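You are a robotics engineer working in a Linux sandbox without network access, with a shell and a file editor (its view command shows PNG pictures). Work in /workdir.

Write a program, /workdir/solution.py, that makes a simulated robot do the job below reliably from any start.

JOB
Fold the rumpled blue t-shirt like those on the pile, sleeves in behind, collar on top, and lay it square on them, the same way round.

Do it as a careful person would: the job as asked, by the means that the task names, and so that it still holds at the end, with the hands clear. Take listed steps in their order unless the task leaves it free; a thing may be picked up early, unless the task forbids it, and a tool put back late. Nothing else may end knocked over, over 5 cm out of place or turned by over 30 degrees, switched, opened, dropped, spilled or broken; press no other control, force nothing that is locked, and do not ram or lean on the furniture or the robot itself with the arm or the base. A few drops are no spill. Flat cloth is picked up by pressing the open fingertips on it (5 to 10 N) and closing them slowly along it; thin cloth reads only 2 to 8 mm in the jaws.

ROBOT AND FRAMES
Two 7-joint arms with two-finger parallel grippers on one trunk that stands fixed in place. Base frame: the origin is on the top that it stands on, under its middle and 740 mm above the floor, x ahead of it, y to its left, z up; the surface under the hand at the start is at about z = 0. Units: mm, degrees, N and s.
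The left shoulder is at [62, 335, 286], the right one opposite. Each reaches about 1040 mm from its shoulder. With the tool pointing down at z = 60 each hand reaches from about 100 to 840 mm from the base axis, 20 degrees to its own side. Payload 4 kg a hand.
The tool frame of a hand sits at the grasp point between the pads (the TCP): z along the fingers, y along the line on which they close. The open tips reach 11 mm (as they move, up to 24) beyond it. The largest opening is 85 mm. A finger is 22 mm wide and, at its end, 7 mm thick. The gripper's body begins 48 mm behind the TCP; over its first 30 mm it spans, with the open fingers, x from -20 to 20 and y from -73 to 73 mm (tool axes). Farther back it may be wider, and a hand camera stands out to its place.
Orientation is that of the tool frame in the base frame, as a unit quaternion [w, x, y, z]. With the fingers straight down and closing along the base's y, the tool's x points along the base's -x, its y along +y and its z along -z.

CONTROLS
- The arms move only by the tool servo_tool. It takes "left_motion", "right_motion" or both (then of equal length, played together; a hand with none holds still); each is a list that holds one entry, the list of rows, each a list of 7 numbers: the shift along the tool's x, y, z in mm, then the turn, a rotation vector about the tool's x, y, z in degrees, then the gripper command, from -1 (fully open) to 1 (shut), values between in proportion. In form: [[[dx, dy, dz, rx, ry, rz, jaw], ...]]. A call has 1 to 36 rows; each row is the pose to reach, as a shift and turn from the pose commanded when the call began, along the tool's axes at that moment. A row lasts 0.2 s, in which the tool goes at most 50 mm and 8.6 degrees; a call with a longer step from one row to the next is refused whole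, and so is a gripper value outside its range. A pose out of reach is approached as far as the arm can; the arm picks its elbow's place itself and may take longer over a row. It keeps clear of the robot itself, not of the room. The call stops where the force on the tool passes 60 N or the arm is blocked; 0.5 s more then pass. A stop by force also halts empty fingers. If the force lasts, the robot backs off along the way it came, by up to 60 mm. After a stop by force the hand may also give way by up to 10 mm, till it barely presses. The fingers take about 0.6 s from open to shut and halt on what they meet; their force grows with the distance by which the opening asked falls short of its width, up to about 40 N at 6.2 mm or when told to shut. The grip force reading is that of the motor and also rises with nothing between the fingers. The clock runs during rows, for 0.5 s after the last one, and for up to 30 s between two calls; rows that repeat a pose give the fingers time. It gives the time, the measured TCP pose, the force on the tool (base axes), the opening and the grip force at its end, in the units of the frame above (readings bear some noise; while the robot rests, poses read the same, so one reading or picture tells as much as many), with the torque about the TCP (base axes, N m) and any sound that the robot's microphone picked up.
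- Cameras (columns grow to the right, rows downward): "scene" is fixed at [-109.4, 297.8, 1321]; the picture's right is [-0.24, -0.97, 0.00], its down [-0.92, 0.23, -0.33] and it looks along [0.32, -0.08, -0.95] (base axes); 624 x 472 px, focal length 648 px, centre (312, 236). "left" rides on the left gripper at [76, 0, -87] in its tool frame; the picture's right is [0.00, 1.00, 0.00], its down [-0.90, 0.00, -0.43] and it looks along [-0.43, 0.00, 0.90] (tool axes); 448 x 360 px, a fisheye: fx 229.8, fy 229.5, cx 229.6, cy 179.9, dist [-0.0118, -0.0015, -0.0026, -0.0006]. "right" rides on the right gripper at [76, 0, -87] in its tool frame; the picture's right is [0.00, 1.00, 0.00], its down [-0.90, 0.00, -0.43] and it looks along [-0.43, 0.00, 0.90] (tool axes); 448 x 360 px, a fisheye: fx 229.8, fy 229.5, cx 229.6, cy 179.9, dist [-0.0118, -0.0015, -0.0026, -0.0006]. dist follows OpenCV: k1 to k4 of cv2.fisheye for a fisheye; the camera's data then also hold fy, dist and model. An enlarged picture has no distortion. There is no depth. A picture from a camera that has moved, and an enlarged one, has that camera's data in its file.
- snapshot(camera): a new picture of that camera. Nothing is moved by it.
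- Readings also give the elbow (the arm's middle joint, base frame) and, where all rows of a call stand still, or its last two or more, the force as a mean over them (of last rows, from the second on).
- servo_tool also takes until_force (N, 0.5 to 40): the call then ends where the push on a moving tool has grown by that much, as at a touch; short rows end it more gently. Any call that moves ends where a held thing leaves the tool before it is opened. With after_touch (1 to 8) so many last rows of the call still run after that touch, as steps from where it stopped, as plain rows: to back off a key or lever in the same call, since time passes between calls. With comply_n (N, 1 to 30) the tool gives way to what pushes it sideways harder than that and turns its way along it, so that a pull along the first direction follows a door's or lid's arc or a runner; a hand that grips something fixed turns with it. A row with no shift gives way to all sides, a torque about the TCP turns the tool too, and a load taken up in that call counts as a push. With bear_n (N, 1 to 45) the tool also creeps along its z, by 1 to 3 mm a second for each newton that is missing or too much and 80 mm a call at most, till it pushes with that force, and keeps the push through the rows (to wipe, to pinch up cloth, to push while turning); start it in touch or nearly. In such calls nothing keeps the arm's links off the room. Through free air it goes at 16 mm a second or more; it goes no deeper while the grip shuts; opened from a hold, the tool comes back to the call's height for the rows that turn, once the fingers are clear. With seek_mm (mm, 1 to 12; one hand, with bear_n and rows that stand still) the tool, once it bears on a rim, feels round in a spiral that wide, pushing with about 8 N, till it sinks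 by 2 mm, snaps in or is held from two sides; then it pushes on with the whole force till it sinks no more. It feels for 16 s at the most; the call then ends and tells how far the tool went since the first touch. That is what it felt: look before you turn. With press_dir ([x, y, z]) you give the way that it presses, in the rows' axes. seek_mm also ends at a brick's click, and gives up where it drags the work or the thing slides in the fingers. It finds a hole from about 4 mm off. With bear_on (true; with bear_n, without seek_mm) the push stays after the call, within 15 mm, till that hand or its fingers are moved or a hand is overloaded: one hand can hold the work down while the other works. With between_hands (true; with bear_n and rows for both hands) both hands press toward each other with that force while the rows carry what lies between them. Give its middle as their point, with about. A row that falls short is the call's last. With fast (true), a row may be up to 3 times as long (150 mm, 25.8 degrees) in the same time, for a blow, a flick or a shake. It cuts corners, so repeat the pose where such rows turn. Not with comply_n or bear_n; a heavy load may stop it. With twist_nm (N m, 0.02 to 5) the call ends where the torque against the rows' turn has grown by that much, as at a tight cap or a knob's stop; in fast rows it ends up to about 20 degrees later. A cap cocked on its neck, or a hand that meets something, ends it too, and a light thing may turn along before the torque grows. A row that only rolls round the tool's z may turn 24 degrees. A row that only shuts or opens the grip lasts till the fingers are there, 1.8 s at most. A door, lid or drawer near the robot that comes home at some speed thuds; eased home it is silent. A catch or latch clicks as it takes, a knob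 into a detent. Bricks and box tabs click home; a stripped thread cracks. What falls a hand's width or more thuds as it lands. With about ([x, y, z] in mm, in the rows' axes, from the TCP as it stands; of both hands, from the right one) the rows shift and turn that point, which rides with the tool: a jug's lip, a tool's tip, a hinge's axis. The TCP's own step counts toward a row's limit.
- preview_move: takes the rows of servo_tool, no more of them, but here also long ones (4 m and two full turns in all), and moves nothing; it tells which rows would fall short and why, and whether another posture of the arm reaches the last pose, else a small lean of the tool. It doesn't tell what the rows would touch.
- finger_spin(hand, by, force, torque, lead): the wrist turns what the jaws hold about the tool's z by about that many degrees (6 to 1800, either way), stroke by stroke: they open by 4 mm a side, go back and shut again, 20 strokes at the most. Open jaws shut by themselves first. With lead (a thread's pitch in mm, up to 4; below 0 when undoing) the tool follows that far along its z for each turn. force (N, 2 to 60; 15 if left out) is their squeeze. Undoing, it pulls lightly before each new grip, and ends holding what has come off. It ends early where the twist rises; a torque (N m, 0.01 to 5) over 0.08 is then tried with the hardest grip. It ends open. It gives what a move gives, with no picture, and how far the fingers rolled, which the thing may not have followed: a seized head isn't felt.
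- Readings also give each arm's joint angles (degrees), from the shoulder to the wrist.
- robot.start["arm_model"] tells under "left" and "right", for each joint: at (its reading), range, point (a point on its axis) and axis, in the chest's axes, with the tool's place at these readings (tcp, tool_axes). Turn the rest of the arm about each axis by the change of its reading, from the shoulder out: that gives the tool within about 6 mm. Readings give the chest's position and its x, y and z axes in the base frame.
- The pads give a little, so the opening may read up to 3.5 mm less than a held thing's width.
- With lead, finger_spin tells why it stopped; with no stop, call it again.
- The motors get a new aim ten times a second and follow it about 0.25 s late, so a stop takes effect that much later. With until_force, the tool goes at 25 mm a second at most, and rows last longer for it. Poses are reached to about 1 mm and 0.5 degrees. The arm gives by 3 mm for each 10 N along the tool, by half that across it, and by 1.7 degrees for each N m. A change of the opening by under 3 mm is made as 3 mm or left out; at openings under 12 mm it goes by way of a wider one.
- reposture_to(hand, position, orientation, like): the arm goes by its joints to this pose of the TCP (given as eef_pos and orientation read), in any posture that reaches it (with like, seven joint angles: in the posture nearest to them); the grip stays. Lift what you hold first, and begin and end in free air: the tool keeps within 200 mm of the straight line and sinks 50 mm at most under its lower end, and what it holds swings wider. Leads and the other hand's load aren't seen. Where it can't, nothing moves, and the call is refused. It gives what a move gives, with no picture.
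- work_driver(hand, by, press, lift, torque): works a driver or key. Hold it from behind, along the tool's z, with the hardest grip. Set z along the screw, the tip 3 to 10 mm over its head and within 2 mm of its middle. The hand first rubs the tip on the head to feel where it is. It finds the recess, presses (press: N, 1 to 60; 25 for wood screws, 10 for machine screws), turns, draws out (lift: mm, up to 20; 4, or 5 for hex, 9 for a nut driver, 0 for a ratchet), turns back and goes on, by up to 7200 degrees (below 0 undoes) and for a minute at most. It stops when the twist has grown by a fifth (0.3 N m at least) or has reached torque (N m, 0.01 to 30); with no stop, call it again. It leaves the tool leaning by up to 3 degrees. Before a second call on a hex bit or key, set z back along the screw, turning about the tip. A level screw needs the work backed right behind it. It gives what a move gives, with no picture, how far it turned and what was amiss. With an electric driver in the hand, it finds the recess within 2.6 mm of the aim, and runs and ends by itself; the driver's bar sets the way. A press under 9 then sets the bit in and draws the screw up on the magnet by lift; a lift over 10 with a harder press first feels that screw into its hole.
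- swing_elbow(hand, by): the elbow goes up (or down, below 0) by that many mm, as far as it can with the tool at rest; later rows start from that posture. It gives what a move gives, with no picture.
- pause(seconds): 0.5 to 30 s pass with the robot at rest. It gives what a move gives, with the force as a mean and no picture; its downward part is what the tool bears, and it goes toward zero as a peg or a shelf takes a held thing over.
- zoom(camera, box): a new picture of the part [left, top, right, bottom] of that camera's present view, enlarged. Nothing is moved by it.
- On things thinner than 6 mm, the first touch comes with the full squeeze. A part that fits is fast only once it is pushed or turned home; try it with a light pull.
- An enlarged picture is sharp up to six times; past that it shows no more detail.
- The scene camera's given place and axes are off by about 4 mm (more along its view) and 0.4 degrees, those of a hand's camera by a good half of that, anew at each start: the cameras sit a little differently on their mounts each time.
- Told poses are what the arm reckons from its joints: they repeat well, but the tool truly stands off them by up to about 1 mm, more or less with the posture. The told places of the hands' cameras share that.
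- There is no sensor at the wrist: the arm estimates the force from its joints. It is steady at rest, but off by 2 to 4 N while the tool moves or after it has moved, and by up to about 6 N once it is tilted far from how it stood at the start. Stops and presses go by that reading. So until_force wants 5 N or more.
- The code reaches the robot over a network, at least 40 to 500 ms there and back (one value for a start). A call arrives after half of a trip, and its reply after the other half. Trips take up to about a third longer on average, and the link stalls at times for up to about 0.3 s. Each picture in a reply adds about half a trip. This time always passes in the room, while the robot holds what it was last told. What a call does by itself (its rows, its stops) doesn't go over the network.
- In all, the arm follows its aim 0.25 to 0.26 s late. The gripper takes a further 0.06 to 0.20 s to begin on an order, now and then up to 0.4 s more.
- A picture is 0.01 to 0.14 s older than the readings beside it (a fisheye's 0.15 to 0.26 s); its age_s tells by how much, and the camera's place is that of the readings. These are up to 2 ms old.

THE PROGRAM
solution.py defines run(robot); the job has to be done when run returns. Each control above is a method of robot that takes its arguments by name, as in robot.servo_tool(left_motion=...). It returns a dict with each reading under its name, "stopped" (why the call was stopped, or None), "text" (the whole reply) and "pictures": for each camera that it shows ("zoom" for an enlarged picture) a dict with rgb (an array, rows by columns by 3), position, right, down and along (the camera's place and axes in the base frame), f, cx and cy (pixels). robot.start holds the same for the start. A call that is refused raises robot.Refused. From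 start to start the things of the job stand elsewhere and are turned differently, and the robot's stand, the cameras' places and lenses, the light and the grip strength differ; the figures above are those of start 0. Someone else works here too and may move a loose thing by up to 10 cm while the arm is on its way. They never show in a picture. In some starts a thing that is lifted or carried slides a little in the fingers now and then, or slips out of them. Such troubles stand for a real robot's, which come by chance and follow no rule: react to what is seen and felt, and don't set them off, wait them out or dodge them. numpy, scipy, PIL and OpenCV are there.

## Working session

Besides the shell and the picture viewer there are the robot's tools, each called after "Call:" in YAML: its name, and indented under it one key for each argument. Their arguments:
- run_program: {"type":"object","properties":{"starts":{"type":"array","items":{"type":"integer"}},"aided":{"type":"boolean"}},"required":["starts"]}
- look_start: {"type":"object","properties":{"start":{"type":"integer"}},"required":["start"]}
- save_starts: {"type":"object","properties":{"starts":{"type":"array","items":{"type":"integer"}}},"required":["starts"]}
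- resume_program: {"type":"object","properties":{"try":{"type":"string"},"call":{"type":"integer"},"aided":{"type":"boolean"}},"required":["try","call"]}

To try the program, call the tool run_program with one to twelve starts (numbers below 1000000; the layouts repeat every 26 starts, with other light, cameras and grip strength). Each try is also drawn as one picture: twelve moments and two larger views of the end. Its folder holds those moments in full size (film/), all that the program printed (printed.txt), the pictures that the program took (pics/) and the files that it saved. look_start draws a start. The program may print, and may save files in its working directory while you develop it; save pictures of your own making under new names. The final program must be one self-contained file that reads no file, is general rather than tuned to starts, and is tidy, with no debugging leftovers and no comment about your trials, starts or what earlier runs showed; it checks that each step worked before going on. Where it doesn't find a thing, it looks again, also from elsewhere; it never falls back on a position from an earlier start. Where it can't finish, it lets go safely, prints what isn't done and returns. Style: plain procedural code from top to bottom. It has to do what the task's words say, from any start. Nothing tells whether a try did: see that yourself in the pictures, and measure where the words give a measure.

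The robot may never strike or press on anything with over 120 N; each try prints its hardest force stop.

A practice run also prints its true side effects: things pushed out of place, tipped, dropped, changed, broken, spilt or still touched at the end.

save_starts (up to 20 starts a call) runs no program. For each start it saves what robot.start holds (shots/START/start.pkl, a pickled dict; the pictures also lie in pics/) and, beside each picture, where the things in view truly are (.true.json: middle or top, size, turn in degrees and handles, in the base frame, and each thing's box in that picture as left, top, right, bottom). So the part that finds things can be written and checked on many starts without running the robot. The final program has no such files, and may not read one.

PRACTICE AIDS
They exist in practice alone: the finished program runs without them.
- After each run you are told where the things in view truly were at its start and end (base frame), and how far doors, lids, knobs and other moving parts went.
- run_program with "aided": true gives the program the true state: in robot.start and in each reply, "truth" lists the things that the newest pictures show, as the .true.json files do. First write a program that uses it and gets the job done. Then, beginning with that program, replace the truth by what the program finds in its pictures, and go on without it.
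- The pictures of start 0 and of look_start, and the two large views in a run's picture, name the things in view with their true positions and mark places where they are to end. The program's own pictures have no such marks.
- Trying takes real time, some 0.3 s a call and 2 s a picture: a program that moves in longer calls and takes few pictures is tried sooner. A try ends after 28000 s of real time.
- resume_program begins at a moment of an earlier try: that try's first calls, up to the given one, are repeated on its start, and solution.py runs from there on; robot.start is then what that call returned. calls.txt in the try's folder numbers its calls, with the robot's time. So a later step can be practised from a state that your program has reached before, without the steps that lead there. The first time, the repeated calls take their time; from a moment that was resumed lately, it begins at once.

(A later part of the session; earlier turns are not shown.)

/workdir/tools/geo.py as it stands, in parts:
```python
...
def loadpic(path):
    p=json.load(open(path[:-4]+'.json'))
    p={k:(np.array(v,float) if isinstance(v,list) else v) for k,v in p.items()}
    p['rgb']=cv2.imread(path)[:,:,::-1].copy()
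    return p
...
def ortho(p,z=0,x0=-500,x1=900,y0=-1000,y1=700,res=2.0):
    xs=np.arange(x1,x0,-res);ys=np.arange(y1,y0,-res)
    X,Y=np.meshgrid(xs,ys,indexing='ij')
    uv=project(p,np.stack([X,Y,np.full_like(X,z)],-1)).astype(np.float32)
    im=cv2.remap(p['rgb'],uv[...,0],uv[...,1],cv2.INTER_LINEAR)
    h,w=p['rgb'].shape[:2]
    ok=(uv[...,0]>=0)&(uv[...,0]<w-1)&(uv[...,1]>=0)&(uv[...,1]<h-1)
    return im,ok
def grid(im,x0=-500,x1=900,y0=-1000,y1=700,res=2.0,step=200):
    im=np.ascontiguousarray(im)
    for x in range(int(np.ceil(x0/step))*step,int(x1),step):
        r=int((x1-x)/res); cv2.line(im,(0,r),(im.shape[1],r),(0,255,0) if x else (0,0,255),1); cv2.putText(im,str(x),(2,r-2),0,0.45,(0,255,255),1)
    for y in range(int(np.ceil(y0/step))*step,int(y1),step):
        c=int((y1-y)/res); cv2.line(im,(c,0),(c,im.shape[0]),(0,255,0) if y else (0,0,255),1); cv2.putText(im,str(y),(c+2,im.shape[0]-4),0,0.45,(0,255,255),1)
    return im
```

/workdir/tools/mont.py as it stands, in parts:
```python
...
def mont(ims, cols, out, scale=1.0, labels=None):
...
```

```bash
cd /workdir; cat exp/e3.py; cat tools/geo.py; cat tools/kin.py; cat tools/fake.py; ls runs
```

```text
KEYS=[19.8,449.7,464.2,135.6,594.8,378.2,332.2,146.9,204.8,140.6,385.8,138.1]
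def pinch(targets,mode,extra=None):
    # targets: hand -> (xy, closing direction)
    o={0:85,1:50,2:50}[mode]; zt={85:11,50:20}[o]
    up={h:(at(p,110),near_yaw(h,p,d+90),jaw(o)) for h,(p,d) in targets.items()}
    move({**up,'step':90},{h:(at(p,zt+14),) for h,(p,d) in targets.items()},{**{h:(at(p,zt+(2 if mode<2 else 0)),) for h,(p,d) in targets.items()},'step':10},tag='down')
    if mode<2:
        for h in targets: move({h:(),'n':3},{h:(None,None,1),'n':7},tag='pinch',bear_n=7)
    else:
        move({**{h:(at(p,23),None,jaw(20)) for h,(p,d) in targets.items()},'n':3},{**{h:(at(p,24),None,1) for h,(p,d) in targets.items()},'n':3},tag='pinch')
def tail(pic,d,z=4):
    xs,ys=np.meshgrid(np.arange(130,640,3.),np.arange(-600,-15,3.),indexing='ij')
    uv=project(pic,np.stack([xs,ys,xs*0+z],-1)).astype(np.float32)
    im=cv2.remap(pic['rgb'],uv[...,0],uv[...,1],cv2.INTER_LINEAR).astype(float)
    m=((im[...,2]-im[...,0])/(im.sum(-1)+30)>0.08).astype(np.uint8)
    m=cv2.morphologyEx(m,cv2.MORPH_OPEN,np.ones((3,3)))
    n,lab,st,_=cv2.connectedComponentsWithStats(m); m=lab==1+np.argmax(st[1:,4])
    P=np.stack([xs[m],ys[m]],1); s=P@unit(d)[:2]
    return P[s>s.max()-40].mean(0)
def main(robot):
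    lane=int(np.argmin(np.abs(np.array(KEYS)-robot.start['pictures']['scene']['position'][0]))); mode=lane%3; log('lane',lane)
    c=np.array([t for t in robot.start['truth'] if t['name']=='blue t-shirt'][0]['centre'])
    repost('left',[400,80,330],-60); repost('right',at(c,250),0)
    move({'right':(at(c,[100,85,112,100][lane//3]),)},{'right':(None,None,1),'n':3},tag='grab')
    move({'right':(at(c,250),)},{'right':([400,-200,620],),'step':80},{'right':([400,-170,430],),'step':80},{'right':([400,-460,170],)},tag='lift+lay')
    p=tail(snap('left'),90); snap('scene'); log('tail',ri(p))
    pinch({'left':(p,0 if lane%2 else 90)},mode)
    move({'right':(None,None,-1),'n':3,'left':(at(p,80),)},{'right':([380,-560,400],),'left':(at(p,300),),'step':70},{'left':([470,-300,800],),'right':([330,-560,350],-90),'step':70},{'n':2},tag='lift')
    snap('right')
    move({'left':([380,-40,500],)},tag='lay')
    move({'right':([420,-430,330],-90)},tag='look')
    p=tail(snap('right'),-75); snap('scene'); log('tail',ri(p))
    pinch({'right':(p,15 if lane%2 else 105)},mode)
    move({'right':(at(p,150),)},{'right':([260,-600,570],),'left':([260,-20,570],),'step':70},tag='raise')
    for k in range(8):
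        w=310+12*k
        r=move({'right':([260,-310-w,570],),'left':([260,-310+w,570],)},{'n':1},tag='stretch')
        if (r['right_contact_force'][1]-r['left_contact_force'][1])/2>5: break
    snap('scene')
    move({'right':([200,-380-w,470],),'left':([200,-380+w,470],)},{'right':([610,-380-w,60],),'left':([610,-380+w,60],)},{'left':(None,None,-1),'right':(None,None,-1),'n':3},{'right':([560,-700,330],-30),'left':([500,100,330],-30),'step':80},tag='lay')
    snap('scene')
    move({'right':([480,-380,450],0),'step':90},tag='look'); snap('right')
import numpy as np, cv2, json, pickle
def loadpic(path):
    p=json.load(open(path[:-4]+'.json'))
    p={k:(np.array(v,float) if isinstance(v,list) else v) for k,v in p.items()}
    p['rgb']=cv2.imread(path)[:,:,::-1].copy()
    return p
def project(p,P):
    d=np.asarray(P,float)-p['position']
    x=d@p['right'];y=d@p['down'];z=d@p['along']
    if p.get('model')=='fisheye':
        r=np.hypot(x,y)+1e-9; th=np.arctan2(r,z); k=p['dist']
        t2=th*th
        td=th*(1+t2*(k[0]+t2*(k[1]+t2*(k[2]+t2*k[3]))))
        td=np.where(th<1.3,td,10)
        return np.stack([p['cx']+p['f']*td*x/r,p['cy']+p['fy']*td*y/r],-1)
    z=np.where(z>1,z,1e-3)
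    return np.stack([p['cx']+p['f']*x/z,p['cy']+p['f']*y/z],-1)
def ortho(p,z=0,x0=-500,x1=900,y0=-1000,y1=700,res=2.0):
    xs=np.arange(x1,x0,-res);ys=np.arange(y1,y0,-res)
    X,Y=np.meshgrid(xs,ys,indexing='ij')
    uv=project(p,np.stack([X,Y,np.full_like(X,z)],-1)).astype(np.float32)
    im=cv2.remap(p['rgb'],uv[...,0],uv[...,1],cv2.INTER_LINEAR)
    h,w=p['rgb'].shape[:2]
    ok=(uv[...,0]>=0)&(uv[...,0]<w-1)&(uv[...,1]>=0)&(uv[...,1]<h-1)
    return im,ok
def grid(im,x0=-500,x1=900,y0=-1000,y1=700,res=2.0,step=200):
    im=np.ascontiguousarray(im)
    for x in range(int(np.ceil(x0/step))*step,int(x1),step):
        r=int((x1-x)/res); cv2.line(im,(0,r),(im.shape[1],r),(0,255,0) if x else (0,0,255),1); cv2.putText(im,str(x),(2,r-2),0,0.45,(0,255,255),1)
    for y in range(int(np.ceil(y0/step))*step,int(y1),step):
        c=int((y1-y)/res); cv2.line(im,(c,0),(c,im.shape[0]),(0,255,0) if y else (0,0,255),1); cv2.putText(im,str(y),(c+2,im.shape[0]-4),0,0.45,(0,255,255),1)
    return im
import numpy as np, pickle
from scipy.spatial.transform import Rotation as Rot
def rod(a,t):
    K=np.array([[0,-a[2],a[1]],[a[2],0,-a[0]],[-a[1],a[0],0]])
    return np.eye(3)+np.sin(t)*K+(1-np.cos(t))*K@K
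class Arm:
    def __init__(s,start,h):
        m=start['arm_model'][h]; c=np.array(start['chest position'])
        s.at=np.array(m['at']); s.rng=np.array(m['range']); s.pt=np.array(m['point'])+c
        s.ax=np.array(m['axis']); s.ax/=np.linalg.norm(s.ax,axis=1)[:,None]
        s.tcp=np.array(m['tcp'])+c; s.R=Rot.from_matrix(np.array(m['tool_axes']).T).as_matrix()
    def fk(s,q):
        R=np.eye(3);t=np.zeros(3);P=[];A=[]
        for i in range(7):
            P.append(R@s.pt[i]+t);A.append(R@s.ax[i])
            r=rod(s.ax[i],np.radians(q[i]-s.at[i])); t=t+R@(s.pt[i]-r@s.pt[i]); R=R@r
        return R@s.tcp+t,R@s.R,np.array(P),np.array(A)
    def ik(s,p,R,q,it=60,margin=3):
        q=np.array(q,float)
        for k in range(it):
            p0,R0,P,A=s.fk(q)
            e=np.r_[(p-p0)/300,Rot.from_matrix(R@R0.T).as_rotvec()]
            if np.linalg.norm(e)<1e-3: break
            J=np.vstack([np.cross(A,p0-P).T/300,A.T])
            w=np.ones(7)
            for _ in range(2):
                Jw=J*w; dq=w*(Jw.T@np.linalg.solve(Jw@Jw.T+1e-3*np.eye(6),e))
                w=np.where(((q<=s.rng[:,0]+margin+.1)&(dq<0))|((q>=s.rng[:,1]-margin-.1)&(dq>0)),0,w)
            dq=np.degrees(dq); dq*=min(1,20/np.abs(dq).max())
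            q=np.clip(q+dq,s.rng[:,0]+margin,s.rng[:,1]-margin)
        return q,np.linalg.norm(e)
def Rz(a): return Rot.from_euler('z',a,degrees=True).as_matrix()
def tool(yaw=0,tilt=0,roll=0):
    return Rz(yaw)@Rot.from_euler('y',-tilt,degrees=True).as_matrix()@np.diag([1.,-1,-1])@Rz(roll)
# kinematics-free dry run: catches exceptions and over-long rows
import sys,pickle,json,numpy as np,os
from scipy.spatial.transform import Rotation as Rot
class Refused(Exception): pass
class R:
    Refused=Refused
    def __init__(s,i):
        s.start=pickle.load(open(f'/workdir/shots/{i}/start.pkl','rb')); s.start['truth']=json.load(open(f'/workdir/shots/{i}/pics/000_scene.true.json'))['things']; s.s=dict(s.start)
    def servo_tool(s,fast=False,**kw):
        for h in ('left','right'):
            if h+'_motion' in kw:
                rows=np.array(kw[h+'_motion'][0]); assert len(rows)<=36
                a=np.vstack([np.zeros(7),rows]); k=3 if fast else 1
                assert np.linalg.norm(np.diff(a[:,:3],axis=0),axis=1).max()<=50*k
                r=Rot.from_rotvec(a[:,3:6],degrees=True); assert np.degrees((r[:-1].inv()*r[1:]).magnitude()).max()<=8.6*k
                q=s.s[h+'_orientation']; R0=Rot.from_quat([*q[1:],q[0]])
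                s.s[h+'_eef_pos']=(s.s[h+'_eef_pos']+R0.apply(rows[-1,:3])).tolist(); q=(R0*r[-1]).as_quat(); s.s[h+'_orientation']=[q[3],*q[:3]]
        s.s['t']+=0.2*len(rows)+0.7
        return dict(s.s)
    def reposture_to(s,hand,position,orientation,like=None):
        s.s[hand+'_eef_pos']=position; s.s[hand+'_orientation']=orientation; return dict(s.s)
    def snapshot(s,camera): return {'pictures':{camera:s.start['pictures']['scene']}}
sys.path.insert(0,'/workdir'); import solution
os.chdir('/tmp'); open('log.txt','w'); solution.run(R(int(sys.argv[1]))); print(''.join(l[:95].rstrip()+'\n' for l in open('log.txt')))
002_start1
004_start4
005_start10
005_start17
005_start2
005_start4
007_start10
007_start17
007_start2
007_start28
007_start30
007_start36
007_start4
007_start43
007_start54
007_start56
007_start62
007_start69
```

```bash
cd /workdir; ls view | head -50; ls runs/007_start2 runs/007_start2/pics runs/007_start2/film; cat tools/layouts.json | head -c 2500; cat runs/007_start2/calls.txt | cut -c1-150
```

```text
a.png
b.png
c.png
runs/007_start2:
calls.txt
film
film.png
log.txt
pics
printed.txt
solution.py

runs/007_start2/film:
00_0s.png
01_7s.png
02_20s.png
03_26s.png
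04_27s.png
05_44s.png
06_49s.png
07_63s.png
08_69s.png
09_74s.png
10_82s.png
11_84s.png

runs/007_start2/pics:
000_left.json
000_left.png
000_right.json
000_right.png
000_scene.json
000_scene.png
009_left.json
009_left.png
010_scene.json
010_scene.png
015_right.json
015_right.png
020_right.json
020_right.png
021_scene.json
021_scene.png
033_scene.json
033_scene.png
036_scene.json
036_scene.png
038_right.json
038_right.png
{"0": {"c": [130.10764773832474, -22.627416997969533], "a": 45, "heap": [232.0, 141.0], "pile": null}, "1": {"c": [295.57063453597686, -151.32085117392114], "a": -45, "heap": [164.0, -104.0], "pile": [[498.0, -450.0], -28.0]}, "2": {"c": [292.0, -182.00000000000003], "a": 90, "heap": [332.0, -387.0], "pile": [[383.0, 169.0], 104.0]}, "3": {"c": [65.05382386916237, -28.284271247461902], "a": 45, "heap": [169.0, 120.0], "pile": null}, "4": {"c": [292.0, -174.00000000000003], "a": 90, "heap": [402.0, -306.0], "pile": [[377.0, 154.0], 95.0]}, "5": {"c": [198.0, -216.0], "a": 90, "heap": [205.0, -102.0], "pile": null}, "6": {"c": [227.68838354206832, -154.14927829866733], "a": -45, "heap": [136.0, -112.0], "pile": [[441.0, -369.0], -33.0]}, "7": {"c": [298.3990616607231, -154.14927829866735], "a": -45, "heap": [191.0, -79.0], "pile": [[493.0, -412.0], -56.0]}, "8": {"c": [299.8132752230961, -158.39191898578662], "a": -45, "heap": [213.0, -97.0], "pile": [[462.0, -513.0], -43.0]}, "9": {"c": [56.568542494923804, -16.97056274847715], "a": 45, "heap": [172.0, 158.0], "pile": null}, "10": {"c": [289.99999999999994, -560.0], "a": 90, "heap": [349.0, -368.0], "pile": [[379.0, 175.0], 98.0]}, "11": {"c": [265.87214972614186, -107.4802307403552], "a": -45, "heap": [146.0, -102.0], "pile": [[471.0, -412.0], -55.0]}, "12": {"c": [299.8132752230962, -152.73506473629425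], "a": -45, "heap": [211.0, -77.0], "pile": [[506.0, -375.0], -50.0]}, "13": {"c": [263.0437226013957, -115.96551211459378], "a": -45, "heap": [140.0, -100.0], "pile": [[506.0, -367.0], -51.0]}, "14": {"c": [56.5685424949238, -22.627416997969522], "a": 45, "heap": [203.0, 139.0], "pile": null}, "15": {"c": [250.0, -224.00000000000003], "a": 90, "heap": [163.0, -62.0], "pile": [[244.0, -606.0], -86.0]}, "16": {"c": [298.3990616607231, -154.14927829866735], "a": -45, "heap": [122.0, -142.0], "pile": [[502.0, -415.0], -45.0]}, "17": {"c": [288.0, -184.00000000000003], "a": 90, "heap": [392.0, -363.0], "pile": [[370.0, 181.0], 101.0]}, "18": {"c": [296.98484809834997, -152.73506473629425], "a": -45, "heap": [192.0, -131.0], "pile": [[467.0, -438.0], -28.0]}, "19": {"c": [295.57063453597686, -151.32085117392114], "a": -45, "heap": [183.0, -101.0], "pile": [[499.0, -373.0], -56.0]}, "20": {"c": [223.445742854949, -164.048773235279], "a": -45, "heap": [132.0, -112.0], "pile": [[467.0, -420.0], -31.0]}, "21": {"c": [48.083261120685236, -56.5685424949238], "a": -45, "heap": [257.0, -150.0], "pile": null}, "22": {"c"1 6.8 s reposture_to
2 15.1 s reposture_to
3 20.1 s servo_tool
4 26.1 s servo_tool
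5 26.4 s snapshot
6 26.8 s snapshot
7 29.6 s servo_tool
8 38.6 s servo_tool
9 43.5 s servo_tool
10 43.8 s snapshot
11 47.0 s servo_tool
12 49.3 s servo_tool
13 49.6 s snapshot
14 50.0 s snapshot
15 54.1 s servo_tool
16 63.2 s servo_tool
17 66.4 s servo_tool
18 67.6 s servo_tool
19 69.2 s servo_tool
20 70.4 s servo_tool
21 71.6 s servo_tool
22 72.8 s servo_tool
23 74.0 s servo_tool
24 74.2 s snapshot
25 81.4 s servo_tool
26 81.6 s snapshot
27 84.0 s servo_tool
28 84.3 s snapshot
```

View /workdir/start0/pics/000_scene.png

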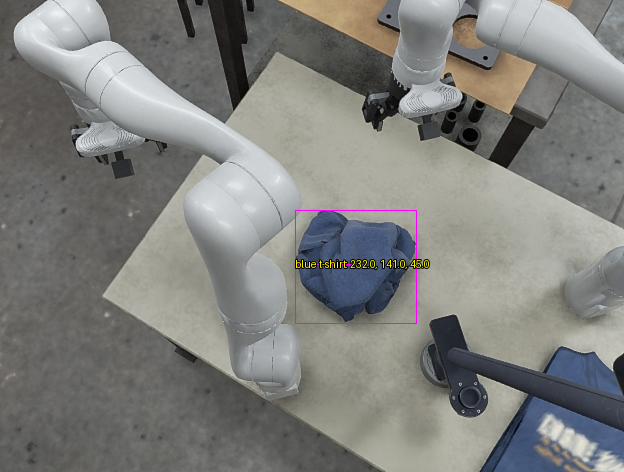

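```bash
cd /workdir; cat tools/mont.py; python3 -c "
import sys; sys.path.insert(0,'tools')
from geo import *; from mont import *
import glob
ims=[];lab=[]
for d in sorted(glob.glob('runs/007_*')):
    f=sorted(glob.glob(d+'/pics/*_right.png'))[-1]
    p=loadpic(f); im,ok=ortho(p,3,50,700,-850,100,2.0)
    ims.append(im[:,:,::-1].copy()); lab.append(d[9:])
mont(ims,3,'view/a.png',1.0,lab)
"
```

```text
import sys, numpy as np, cv2
def mont(ims, cols, out, scale=1.0, labels=None):
    ims=[cv2.imread(i) if isinstance(i,str) else i for i in ims]
    h=max(i.shape[0] for i in ims); w=max(i.shape[1] for i in ims)
    rows=(len(ims)+cols-1)//cols
    M=np.zeros((rows*h,cols*w,3),np.uint8)
    for k,i in enumerate(ims):
        i=i.copy()
        if labels: cv2.putText(i,str(labels[k]),(5,25),0,0.8,(0,255,255),2)
        M[k//cols*h:k//cols*h+i.shape[0],k%cols*w:k%cols*w+i.shape[1]]=i
    if scale!=1: M=cv2.resize(M,None,fx=scale,fy=scale,interpolation=cv2.INTER_AREA)
    cv2.imwrite(out,M)
if __name__=='__main__':
    import os
    mont(sys.argv[4:],int(sys.argv[2]),sys.argv[1],float(sys.argv[3]),[os.path.basename(a)[:-4] for a in sys.argv[4:]])
```

View /workdir/view/a.png

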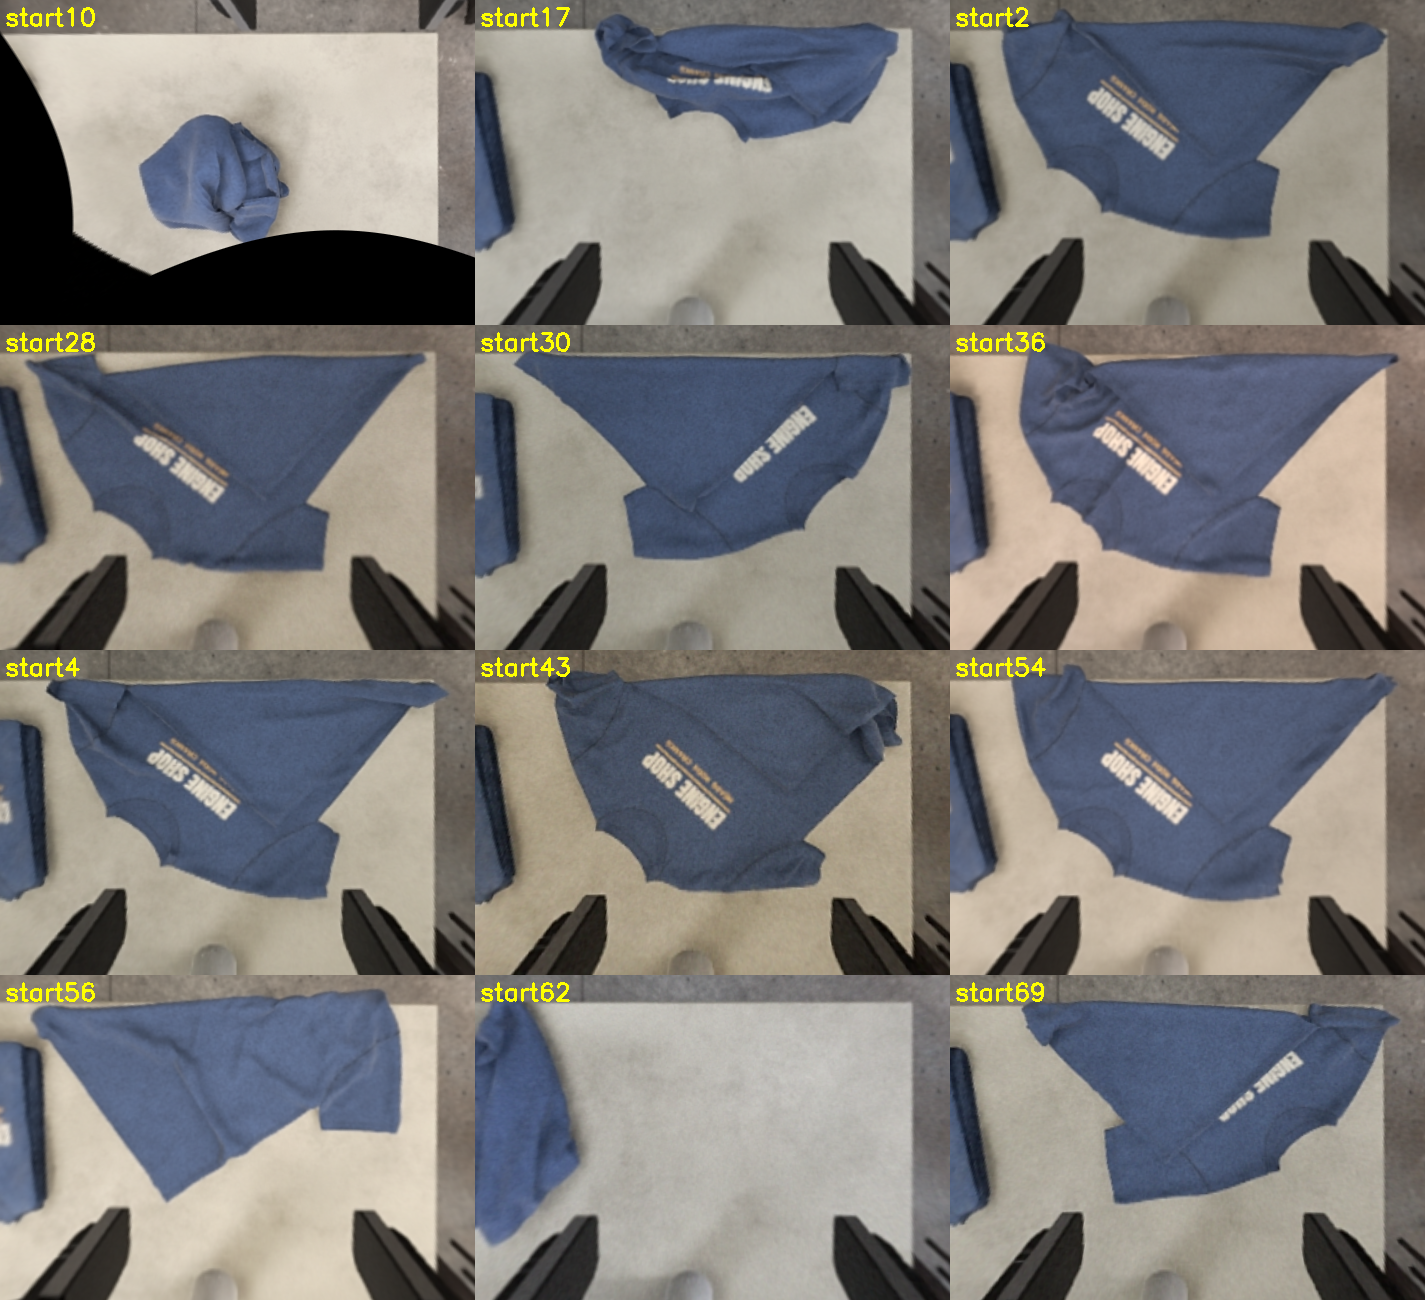

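```bash
cd /workdir; python3 -c "
import sys; sys.path.insert(0,'tools')
from mont import *
import glob
f=sorted(glob.glob('runs/007_start28/film/*.png')); print([x[-10:] for x in f], cv2.imread(f[0]).shape)
g=sorted(glob.glob('runs/007_start28/pics/*.png')); print([x[-14:] for x in g])
mont([f[3],f[5],f[7],f[9]]+[x for x in g if '000_' not in x][:5],3,'view/a.png',0.85)
"
```

```text
['/00_0s.png', '/01_7s.png', '02_21s.png', '03_27s.png', '04_28s.png', '05_47s.png', '06_50s.png', '07_65s.png', '08_71s.png', '09_74s.png', '10_81s.png', '11_84s.png'] (400, 640, 3)
['s/000_left.png', '/000_right.png', '/000_scene.png', 's/009_left.png', '/010_scene.png', '/015_right.png', '/019_right.png', '/020_scene.png', '/035_scene.png', '/038_scene.png', '/040_right.png']
```

View /workdir/view/a.png

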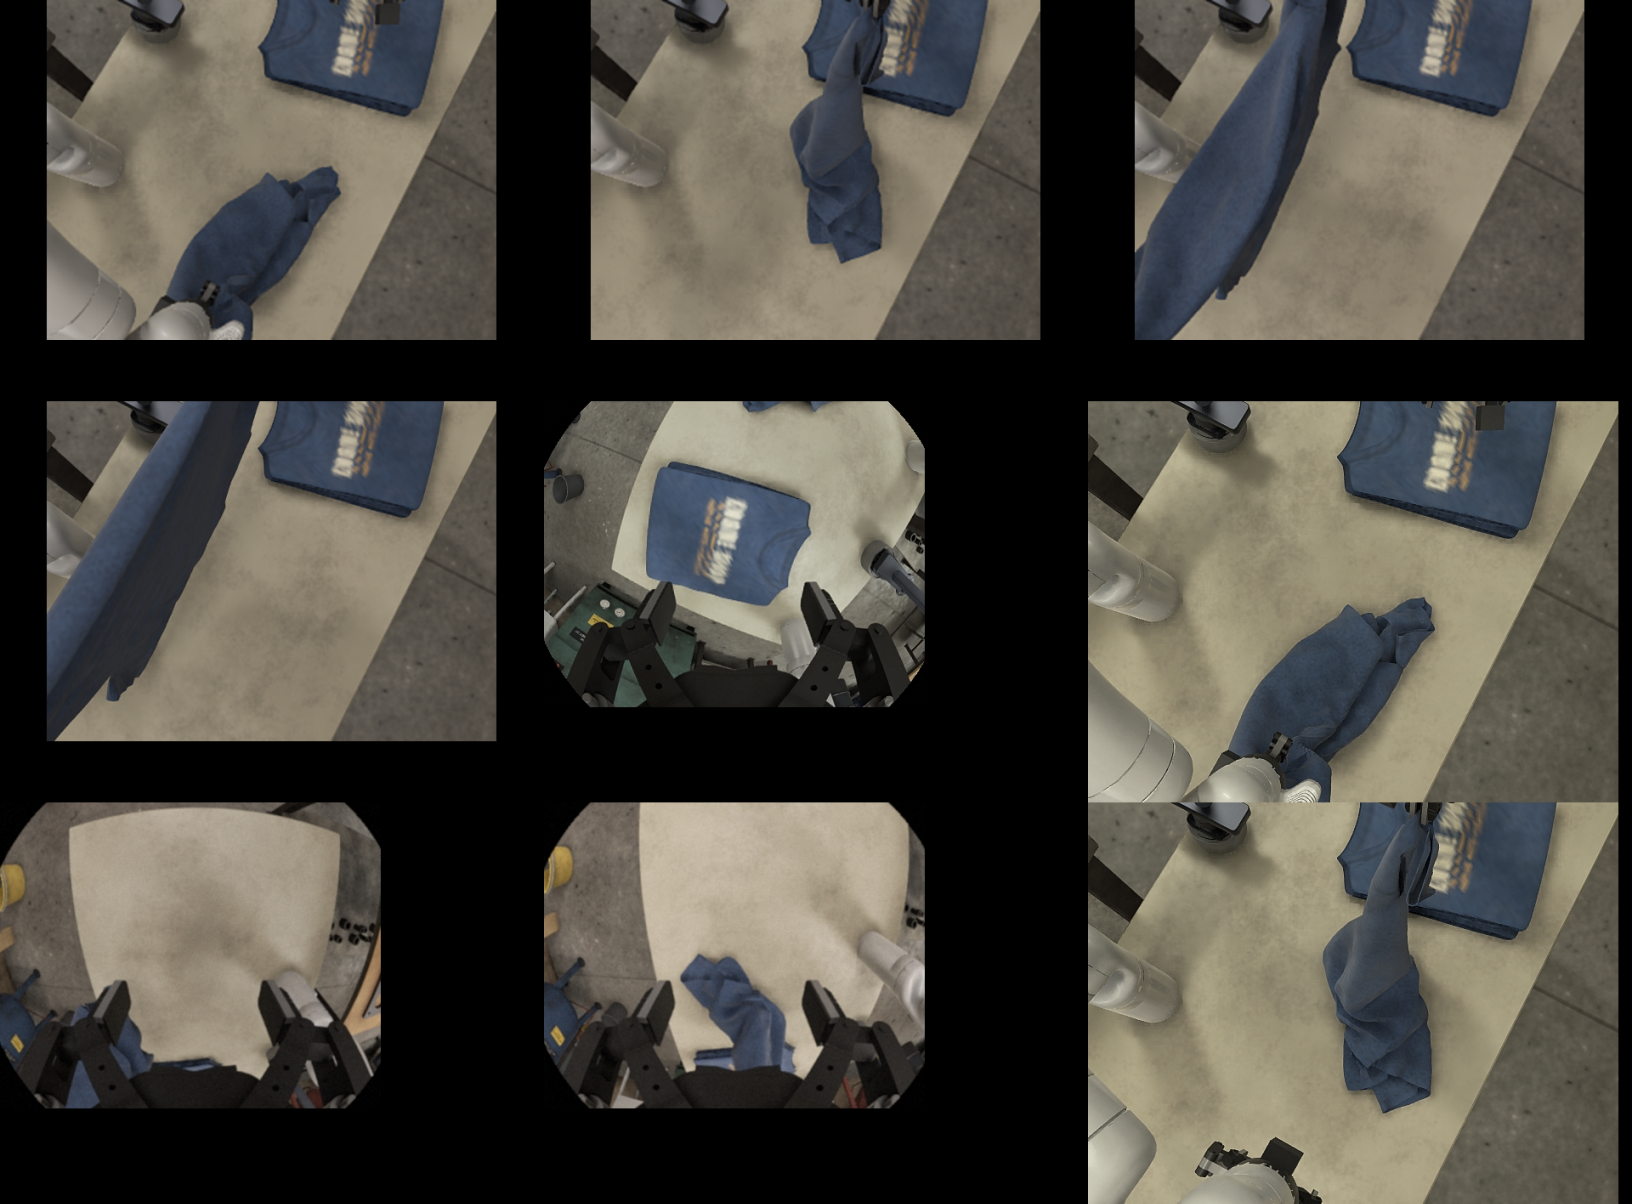

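```bash
cd /workdir; cat > /tmp/a.py <<'E'
import json,numpy as np,glob,pickle
for s in range(26):
    T=[]
    for f in glob.glob(f'shots/{s}/pics/*.true.json'):
        T+=[t for t in json.load(open(f))['things'] if 'folded' in t['name']]
    if not T: print(s,'none'); continue
    t=max(T,key=lambda t:t.get('centre',t.get('top',[0,0,0]))[2])
    if s==1: print(t)
    c=np.array(t['centre'][:2]); a=np.radians(t['turn_deg'] if 'turn_deg' in t else [v for k,v in t.items() if 'turn' in k or 'yaw' in k][0])
    ex=np.array([np.cos(a),np.sin(a)]); ey=np.array([-ex[1],ex[0]])
    L=np.array([60,330]);R=np.array([60,-330])
    P={k:c+ex*i*135+ey*j for k,(i,j) in dict(nc=(-1,90),fc=(1,90),nf=(-1,-170),ff=(1,-170)).items()}
    print(s,np.round(t['centre']),round(np.degrees(a)),'L',{k:int(np.linalg.norm(p-L)) for k,p in P.items()},'R',{k:int(np.linalg.norm(p-R)) for k,p in P.items()})
E
python3 /tmp/a.py
```

```text
0 none
{'name': 'folded blue t-shirt', 'centre': [498.0, -450.0, 29.0], 'size': [286.0, 372.0, 20.0], 'yaw': -28.0, 'tilt': 0, 'foot_top_z': [20.0, 39.0], 'box': [0, 147, 166, 357]}
1 [ 498. -450.   29.] -28 L {'nc': 732, 'fc': 971, 'nf': 899, 'ff': 1102} R {'nc': 361, 'fc': 608, 'nf': 315, 'ff': 582}
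2 [383. 169.  29.] 104 L {'nc': 412, 'fc': 209, 'nf': 577, 'ff': 455} R {'nc': 438, 'fc': 641, 'nf': 662, 'ff': 810}
3 none
4 [377. 154.  29.] 95 L {'nc': 398, 'fc': 221, 'nf': 579, 'ff': 475} R {'nc': 417, 'fc': 647, 'nf': 617, 'ff': 791}
5 none
6 [ 441. -369.   29.] -33 L {'nc': 634, 'fc': 883, 'nf': 787, 'ff': 999} R {'nc': 335, 'fc': 544, 'nf': 205, 'ff': 475}
7 [ 493. -412.   29.] -56 L {'nc': 723, 'fc': 992, 'nf': 756, 'ff': 1017} R {'nc': 439, 'fc': 600, 'nf': 226, 'ff': 467}
8 [ 462. -513.   29.] -43 L {'nc': 776, 'fc': 1035, 'nf': 895, 'ff': 1127} R {'nc': 365, 'fc': 599, 'nf': 285, 'ff': 554}
9 none
10 [379. 175.  29.] 98 L {'nc': 390, 'fc': 213, 'nf': 571, 'ff': 468} R {'nc': 436, 'fc': 660, 'nf': 642, 'ff': 811}
11 [ 471. -412.   29.] -55 L {'nc': 708, 'fc': 978, 'nf': 754, 'ff': 1012} R {'nc': 415, 'fc': 579, 'nf': 206, 'ff': 453}
12 [ 506. -375.   29.] -50 L {'nc': 692, 'fc': 961, 'nf': 746, 'ff': 1002} R {'nc': 443, 'fc': 608, 'nf': 234, 'ff': 477}
13 [ 506. -367.   29.] -51 L {'nc': 687, 'fc': 957, 'nf': 735, 'ff': 992} R {'nc': 448, 'fc': 606, 'nf': 232, 'ff': 470}
14 none
15 [ 244. -606.   29.] -86 L {'nc': 837, 'fc': 1101, 'nf': 813, 'ff': 1082} R {'nc': 296, 'fc': 493, 'nf': 153, 'ff': 423}
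16 [ 502. -415.   29.] -45 L {'nc': 715, 'fc': 982, 'nf': 802, 'ff': 1047} R {'nc': 416, 'fc': 612, 'nf': 251, 'ff': 514}
17 [370. 181.  29.] 101 L {'nc': 387, 'fc': 198, 'nf': 560, 'ff': 451} R {'nc': 437, 'fc': 656, 'nf': 649, 'ff': 812}
18 [ 467. -438.   29.] -28 L {'nc': 706, 'fc': 942, 'nf': 879, 'ff': 1078} R {'nc': 331, 'fc': 575, 'nf': 284, 'ff': 550}
19 [ 499. -373.   29.] -56 L {'nc': 695, 'fc': 965, 'nf': 721, 'ff': 983} R {'nc': 454, 'fc': 598, 'nf': 224, 'ff': 449}
20 [ 467. -420.   29.] -31 L {'nc': 691, 'fc': 935, 'nf': 850, 'ff': 1058} R {'nc': 342, 'fc': 575, 'nf': 262, 'ff': 531}
21 none
22 [ 467. -388.   29.] -23 L {'nc': 663, 'fc': 891, 'nf': 849, 'ff': 1037} R {'nc': 327, 'fc': 567, 'nf': 270, 'ff': 536}
23 none
24 none
25 [ 476. -463.   29.] -36 L {'nc': 734, 'fc': 986, 'nf': 875, 'ff': 1095} R {'nc': 360, 'fc': 594, 'nf': 281, 'ff': 550}
```

```bash
cd /workdir; for d in runs/007_*; do echo $d $(head -1 $d/log.txt); awk '$2=="down"||$2=="pinch"||$2=="grab"{printf "   %s t=%s dt=%.1f ", $2,$4,$4-p; s=$0; gsub(/J\[[^]]*\]/,"",s); sub(/.*real [0-9]+/,"",s); sub(/K.*/,"",s); print s} $3=="t"{p=$4}' $d/log.txt | sed 's/, /,/g'; done | grep -A5 -E "lane (2|5|8|11|1)$" | cut -c1-130; cat tools/layouts.py | head -40
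```

```text
runs/007_start28 lane 1
   grab t=21.4 dt=21.4   l[400,80,330] f[0,-2,-1] o85.1  r[332,-387,100] f[-1,-1,1] o8.5  
   down t=30.1 dt=3.3   l[476,-128,24] f[1,0,4] o50.4  r[400,-460,170] f[0,-1,-1] o7.6  
   pinch t=38.8 dt=8.7   l[479,-129,27] f[1,-1,7] o7.6  r[400,-460,170] f[0,-1,-1] o7.6  
   down t=52.2 dt=3.2   l[380,-40,500] f[2,2,0] o3.9  r[504,-282,24] f[-2,0,4] o50.4  
   pinch t=60.2 dt=8.0   l[380,-40,500] f[2,2,0] o3.9  r[504,-283,28] f[-1,0,7] o8.1  
--
runs/007_start54 lane 2
   grab t=28.1 dt=28.1   l[400,80,330] f[1,0,-2] o85.0  r[332,-387,100] f[0,1,2] o7.3  
   down t=37.3 dt=3.7   l[440,-140,24] f[-1,0,7] o50.4  r[400,-460,170] f[1,1,0] o6.6  
   pinch t=44.9 dt=7.6   l[441,-140,29] f[0,-1,4] o6.3  r[400,-460,170] f[1,1,0] o6.6  
   down t=59.4 dt=4.2   l[380,-40,500] f[-1,1,0] o4.5  r[508,-292,26] f[-2,3,15] o51.1  
   pinch t=67.2 dt=7.8   l[380,-40,500] f[0,1,-1] o4.5  r[513,-298,31] f[0,-2,25] o8.4  
runs/007_start56 lane 5
   grab t=19.6 dt=19.6   l[401,80,330] f[-1,0,0] o85.3  r[402,-306,86] f[2,1,0] o10.8  
   down t=28.4 dt=3.0   l[352,-229,23] f[0,0,5] o50.5  r[400,-459,170] f[2,0,-1] o10.0  
   pinch t=35.4 dt=7.0   l[352,-229,26] f[1,-1,3] o6.8  r[400,-459,170] f[2,0,-1] o10.0  
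   down t=49.2 dt=2.8   l[380,-41,500] f[-1,-1,0] o3.5  r[504,-297,22] f[0,0,6] o50.8  
   pinch t=56.9 dt=7.7   l[380,-41,500] f[-1,-1,0] o3.5  r[504,-296,26] f[3,1,5] o6.8  
runs/007_start62 lane 8
   grab t=28.0 dt=28.0   l[400,80,330] f[0,-2,-1] o85.1  r[349,-368,112] f[1,0,2] o7.3  
   down t=37.6 dt=4.2   l[349,-204,24] f[-1,0,6] o50.4  r[400,-460,170] f[1,0,2] o7.3  
   pinch t=44.9 dt=7.3   l[348,-205,27] f[-1,-2,4] o7.7  r[400,-460,170] f[0,1,2] o7.3  
   down t=59.5 dt=4.5   l[380,-40,500] f[0,0,-2] o6.8  r[415,-97,21] f[-2,-2,6] o50.4  
   pinch t=62.2 dt=2.7   l[380,-40,500] f[0,0,-2] o6.8  r[415,-98,24] f[-2,0,2] o0.0  
runs/007_start69 lane 11
   grab t=19.6 dt=19.6   l[400,80,330] f[0,0,-1] o85.1  r[392,-363,100] f[1,-1,2] o7.6  
   down t=28.2 dt=3.4   l[351,-215,26] f[0,1,8] o49.5  r[400,-460,170] f[-1,-1,1] o7.6  
   pinch t=35.7 dt=7.5   l[350,-216,28] f[1,0,14] o6.3  r[400,-460,170] f[-1,-1,1] o7.6  
   down t=48.1 dt=2.7   l[380,-42,499] f[-2,-1,-2] o4.0  r[444,-275,23] f[0,0,10] o50.8  
   pinch t=55.2 dt=7.1   l[380,-42,499] f[-2,-1,-2] o4.0  r[445,-275,27] f[0,-1,7] o5.6  
import sys; sys.path.insert(0,'/workdir/tools')
from geo import *
from mont import mont
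X0,X1,Y0,Y1,RES=-700,1100,-1000,800,4.
def rect(c,a,sx,sy):
    u=np.array([np.cos(np.radians(a)),np.sin(np.radians(a))]);v=np.array([-u[1],u[0]])
    return np.array([c+i*sx/2*u+j*sy/2*v for i,j in((1,1),(-1,1),(-1,-1),(1,-1))])
def px(P): return np.stack([(Y1-P[...,1])/RES,(X1-P[...,0])/RES],-1)
out={};ims=[]
for i in range(26):
    s=pickle.load(open(f'/workdir/shots/{i}/start.pkl','rb'))
    a=0 if i in(2,4,10,17,5,15,23) else (45 if i in(0,3,9,14) else -45)
    if a==0: a=90
    E=0;mos=None
    os_=[]
    for c in ['left','right','scene']:
        im,ok=ortho(s['pictures'][c],0,X0,X1,Y0,Y1,RES); g=np.log(cv2.GaussianBlur(im.astype(np.float32).mean(-1),(0,0),0.7)+10)
        ok=cv2.erode((ok&(im.max(-1)>25)).astype(np.uint8),np.ones((7,7)))>0
        os_.append((g,ok)); mos=im if mos is None else np.where(ok[...,None],im,mos)
    u=np.array([np.cos(np.radians(a)),np.sin(np.radians(a))]);v=np.array([-u[1],u[0]])
    def prof(n,t):
        ds=np.arange(-1000,1000,2.);ts=np.arange(-1000,1000,8.)
        sc=0
        for g,ok in os_:
            P=ds[:,None,None]*n+ts[None,:,None]*t
            q1=px(P-5*n).astype(np.float32);q2=px(P+5*n).astype(np.float32)
            d=(cv2.remap(g,q1,None,1)-cv2.remap(g,q2,None,1))*cv2.remap(ok.astype(np.float32),q1,None,0)*(cv2.remap(g,q1,None,1)>4.7)
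            sc=sc+np.clip(d,0,0.5).sum(1)
        return ds,sc
    res=[]
    for n,t,L in((u,v,1200),(v,u,700)):
        ds,p=prof(n,t);_,m=prof(-n,t)
        best=max((np.interp(c+L/2,ds,p)+np.interp(-(c-L/2),ds,m),c) for c in np.arange(-L/2+40,L/2-40,2))
        res.append(best[1])
    c=res[0]*u+res[1]*v
    th=[t for cc in('scene','left','right') for t in json.load(open(f'/workdir/shots/{i}/pics/000_{cc}.true.json'))['things']]
    pile=[(t['centre'][:2],t['yaw']) for t in th if t['name'].startswith('folded') and t['centre'][2]>20]
    out[i]=dict(c=c.tolist(),a=a,heap=th[0]['centre'][:2],pile=pile[0] if pile else None)
    print(i,a,'u',res[0]-600,res[0]+600,'v',res[1]-350,res[1]+350,out[i]['pile'])
    mos=np.ascontiguousarray(mos[:,:,::-1]); cv2.polylines(mos,[px(rect(c,a,1200,700)).astype(np.int32)],True,(0,0,255))
```

```bash
cd /workdir; python3 -c "
import sys; sys.path.insert(0,'tools')
from geo import *; from mont import *
ims=[];lab=[]
for s in [1,6,8,12,13,22,3,9,21,24,5,15]:
    st=pickle.load(open(f'shots/{s}/start.pkl','rb')); mos=None
    for c in ['scene','left','right']:
        im,ok=ortho(st['pictures'][c],0,-650,950,-950,650,4.); ok&=im.max(-1)>12
        if c!='scene':
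            p=st['pictures'][c]; q=dict(p); m=np.zeros((360,448,3),np.uint8); m[:255]=255; q['rgb']=m; ok&=ortho(q,0,-650,950,-950,650,4.)[0][...,0]>250
        mos=im if mos is None else np.where(ok[...,None],im,mos)
    ims.append(grid(mos[:,:,::-1].copy(),-650,950,-950,650,4.,400)); lab.append(s)
mont(ims,4,'view/a.png',1.0,lab)
"
```

```text
(no output)
```

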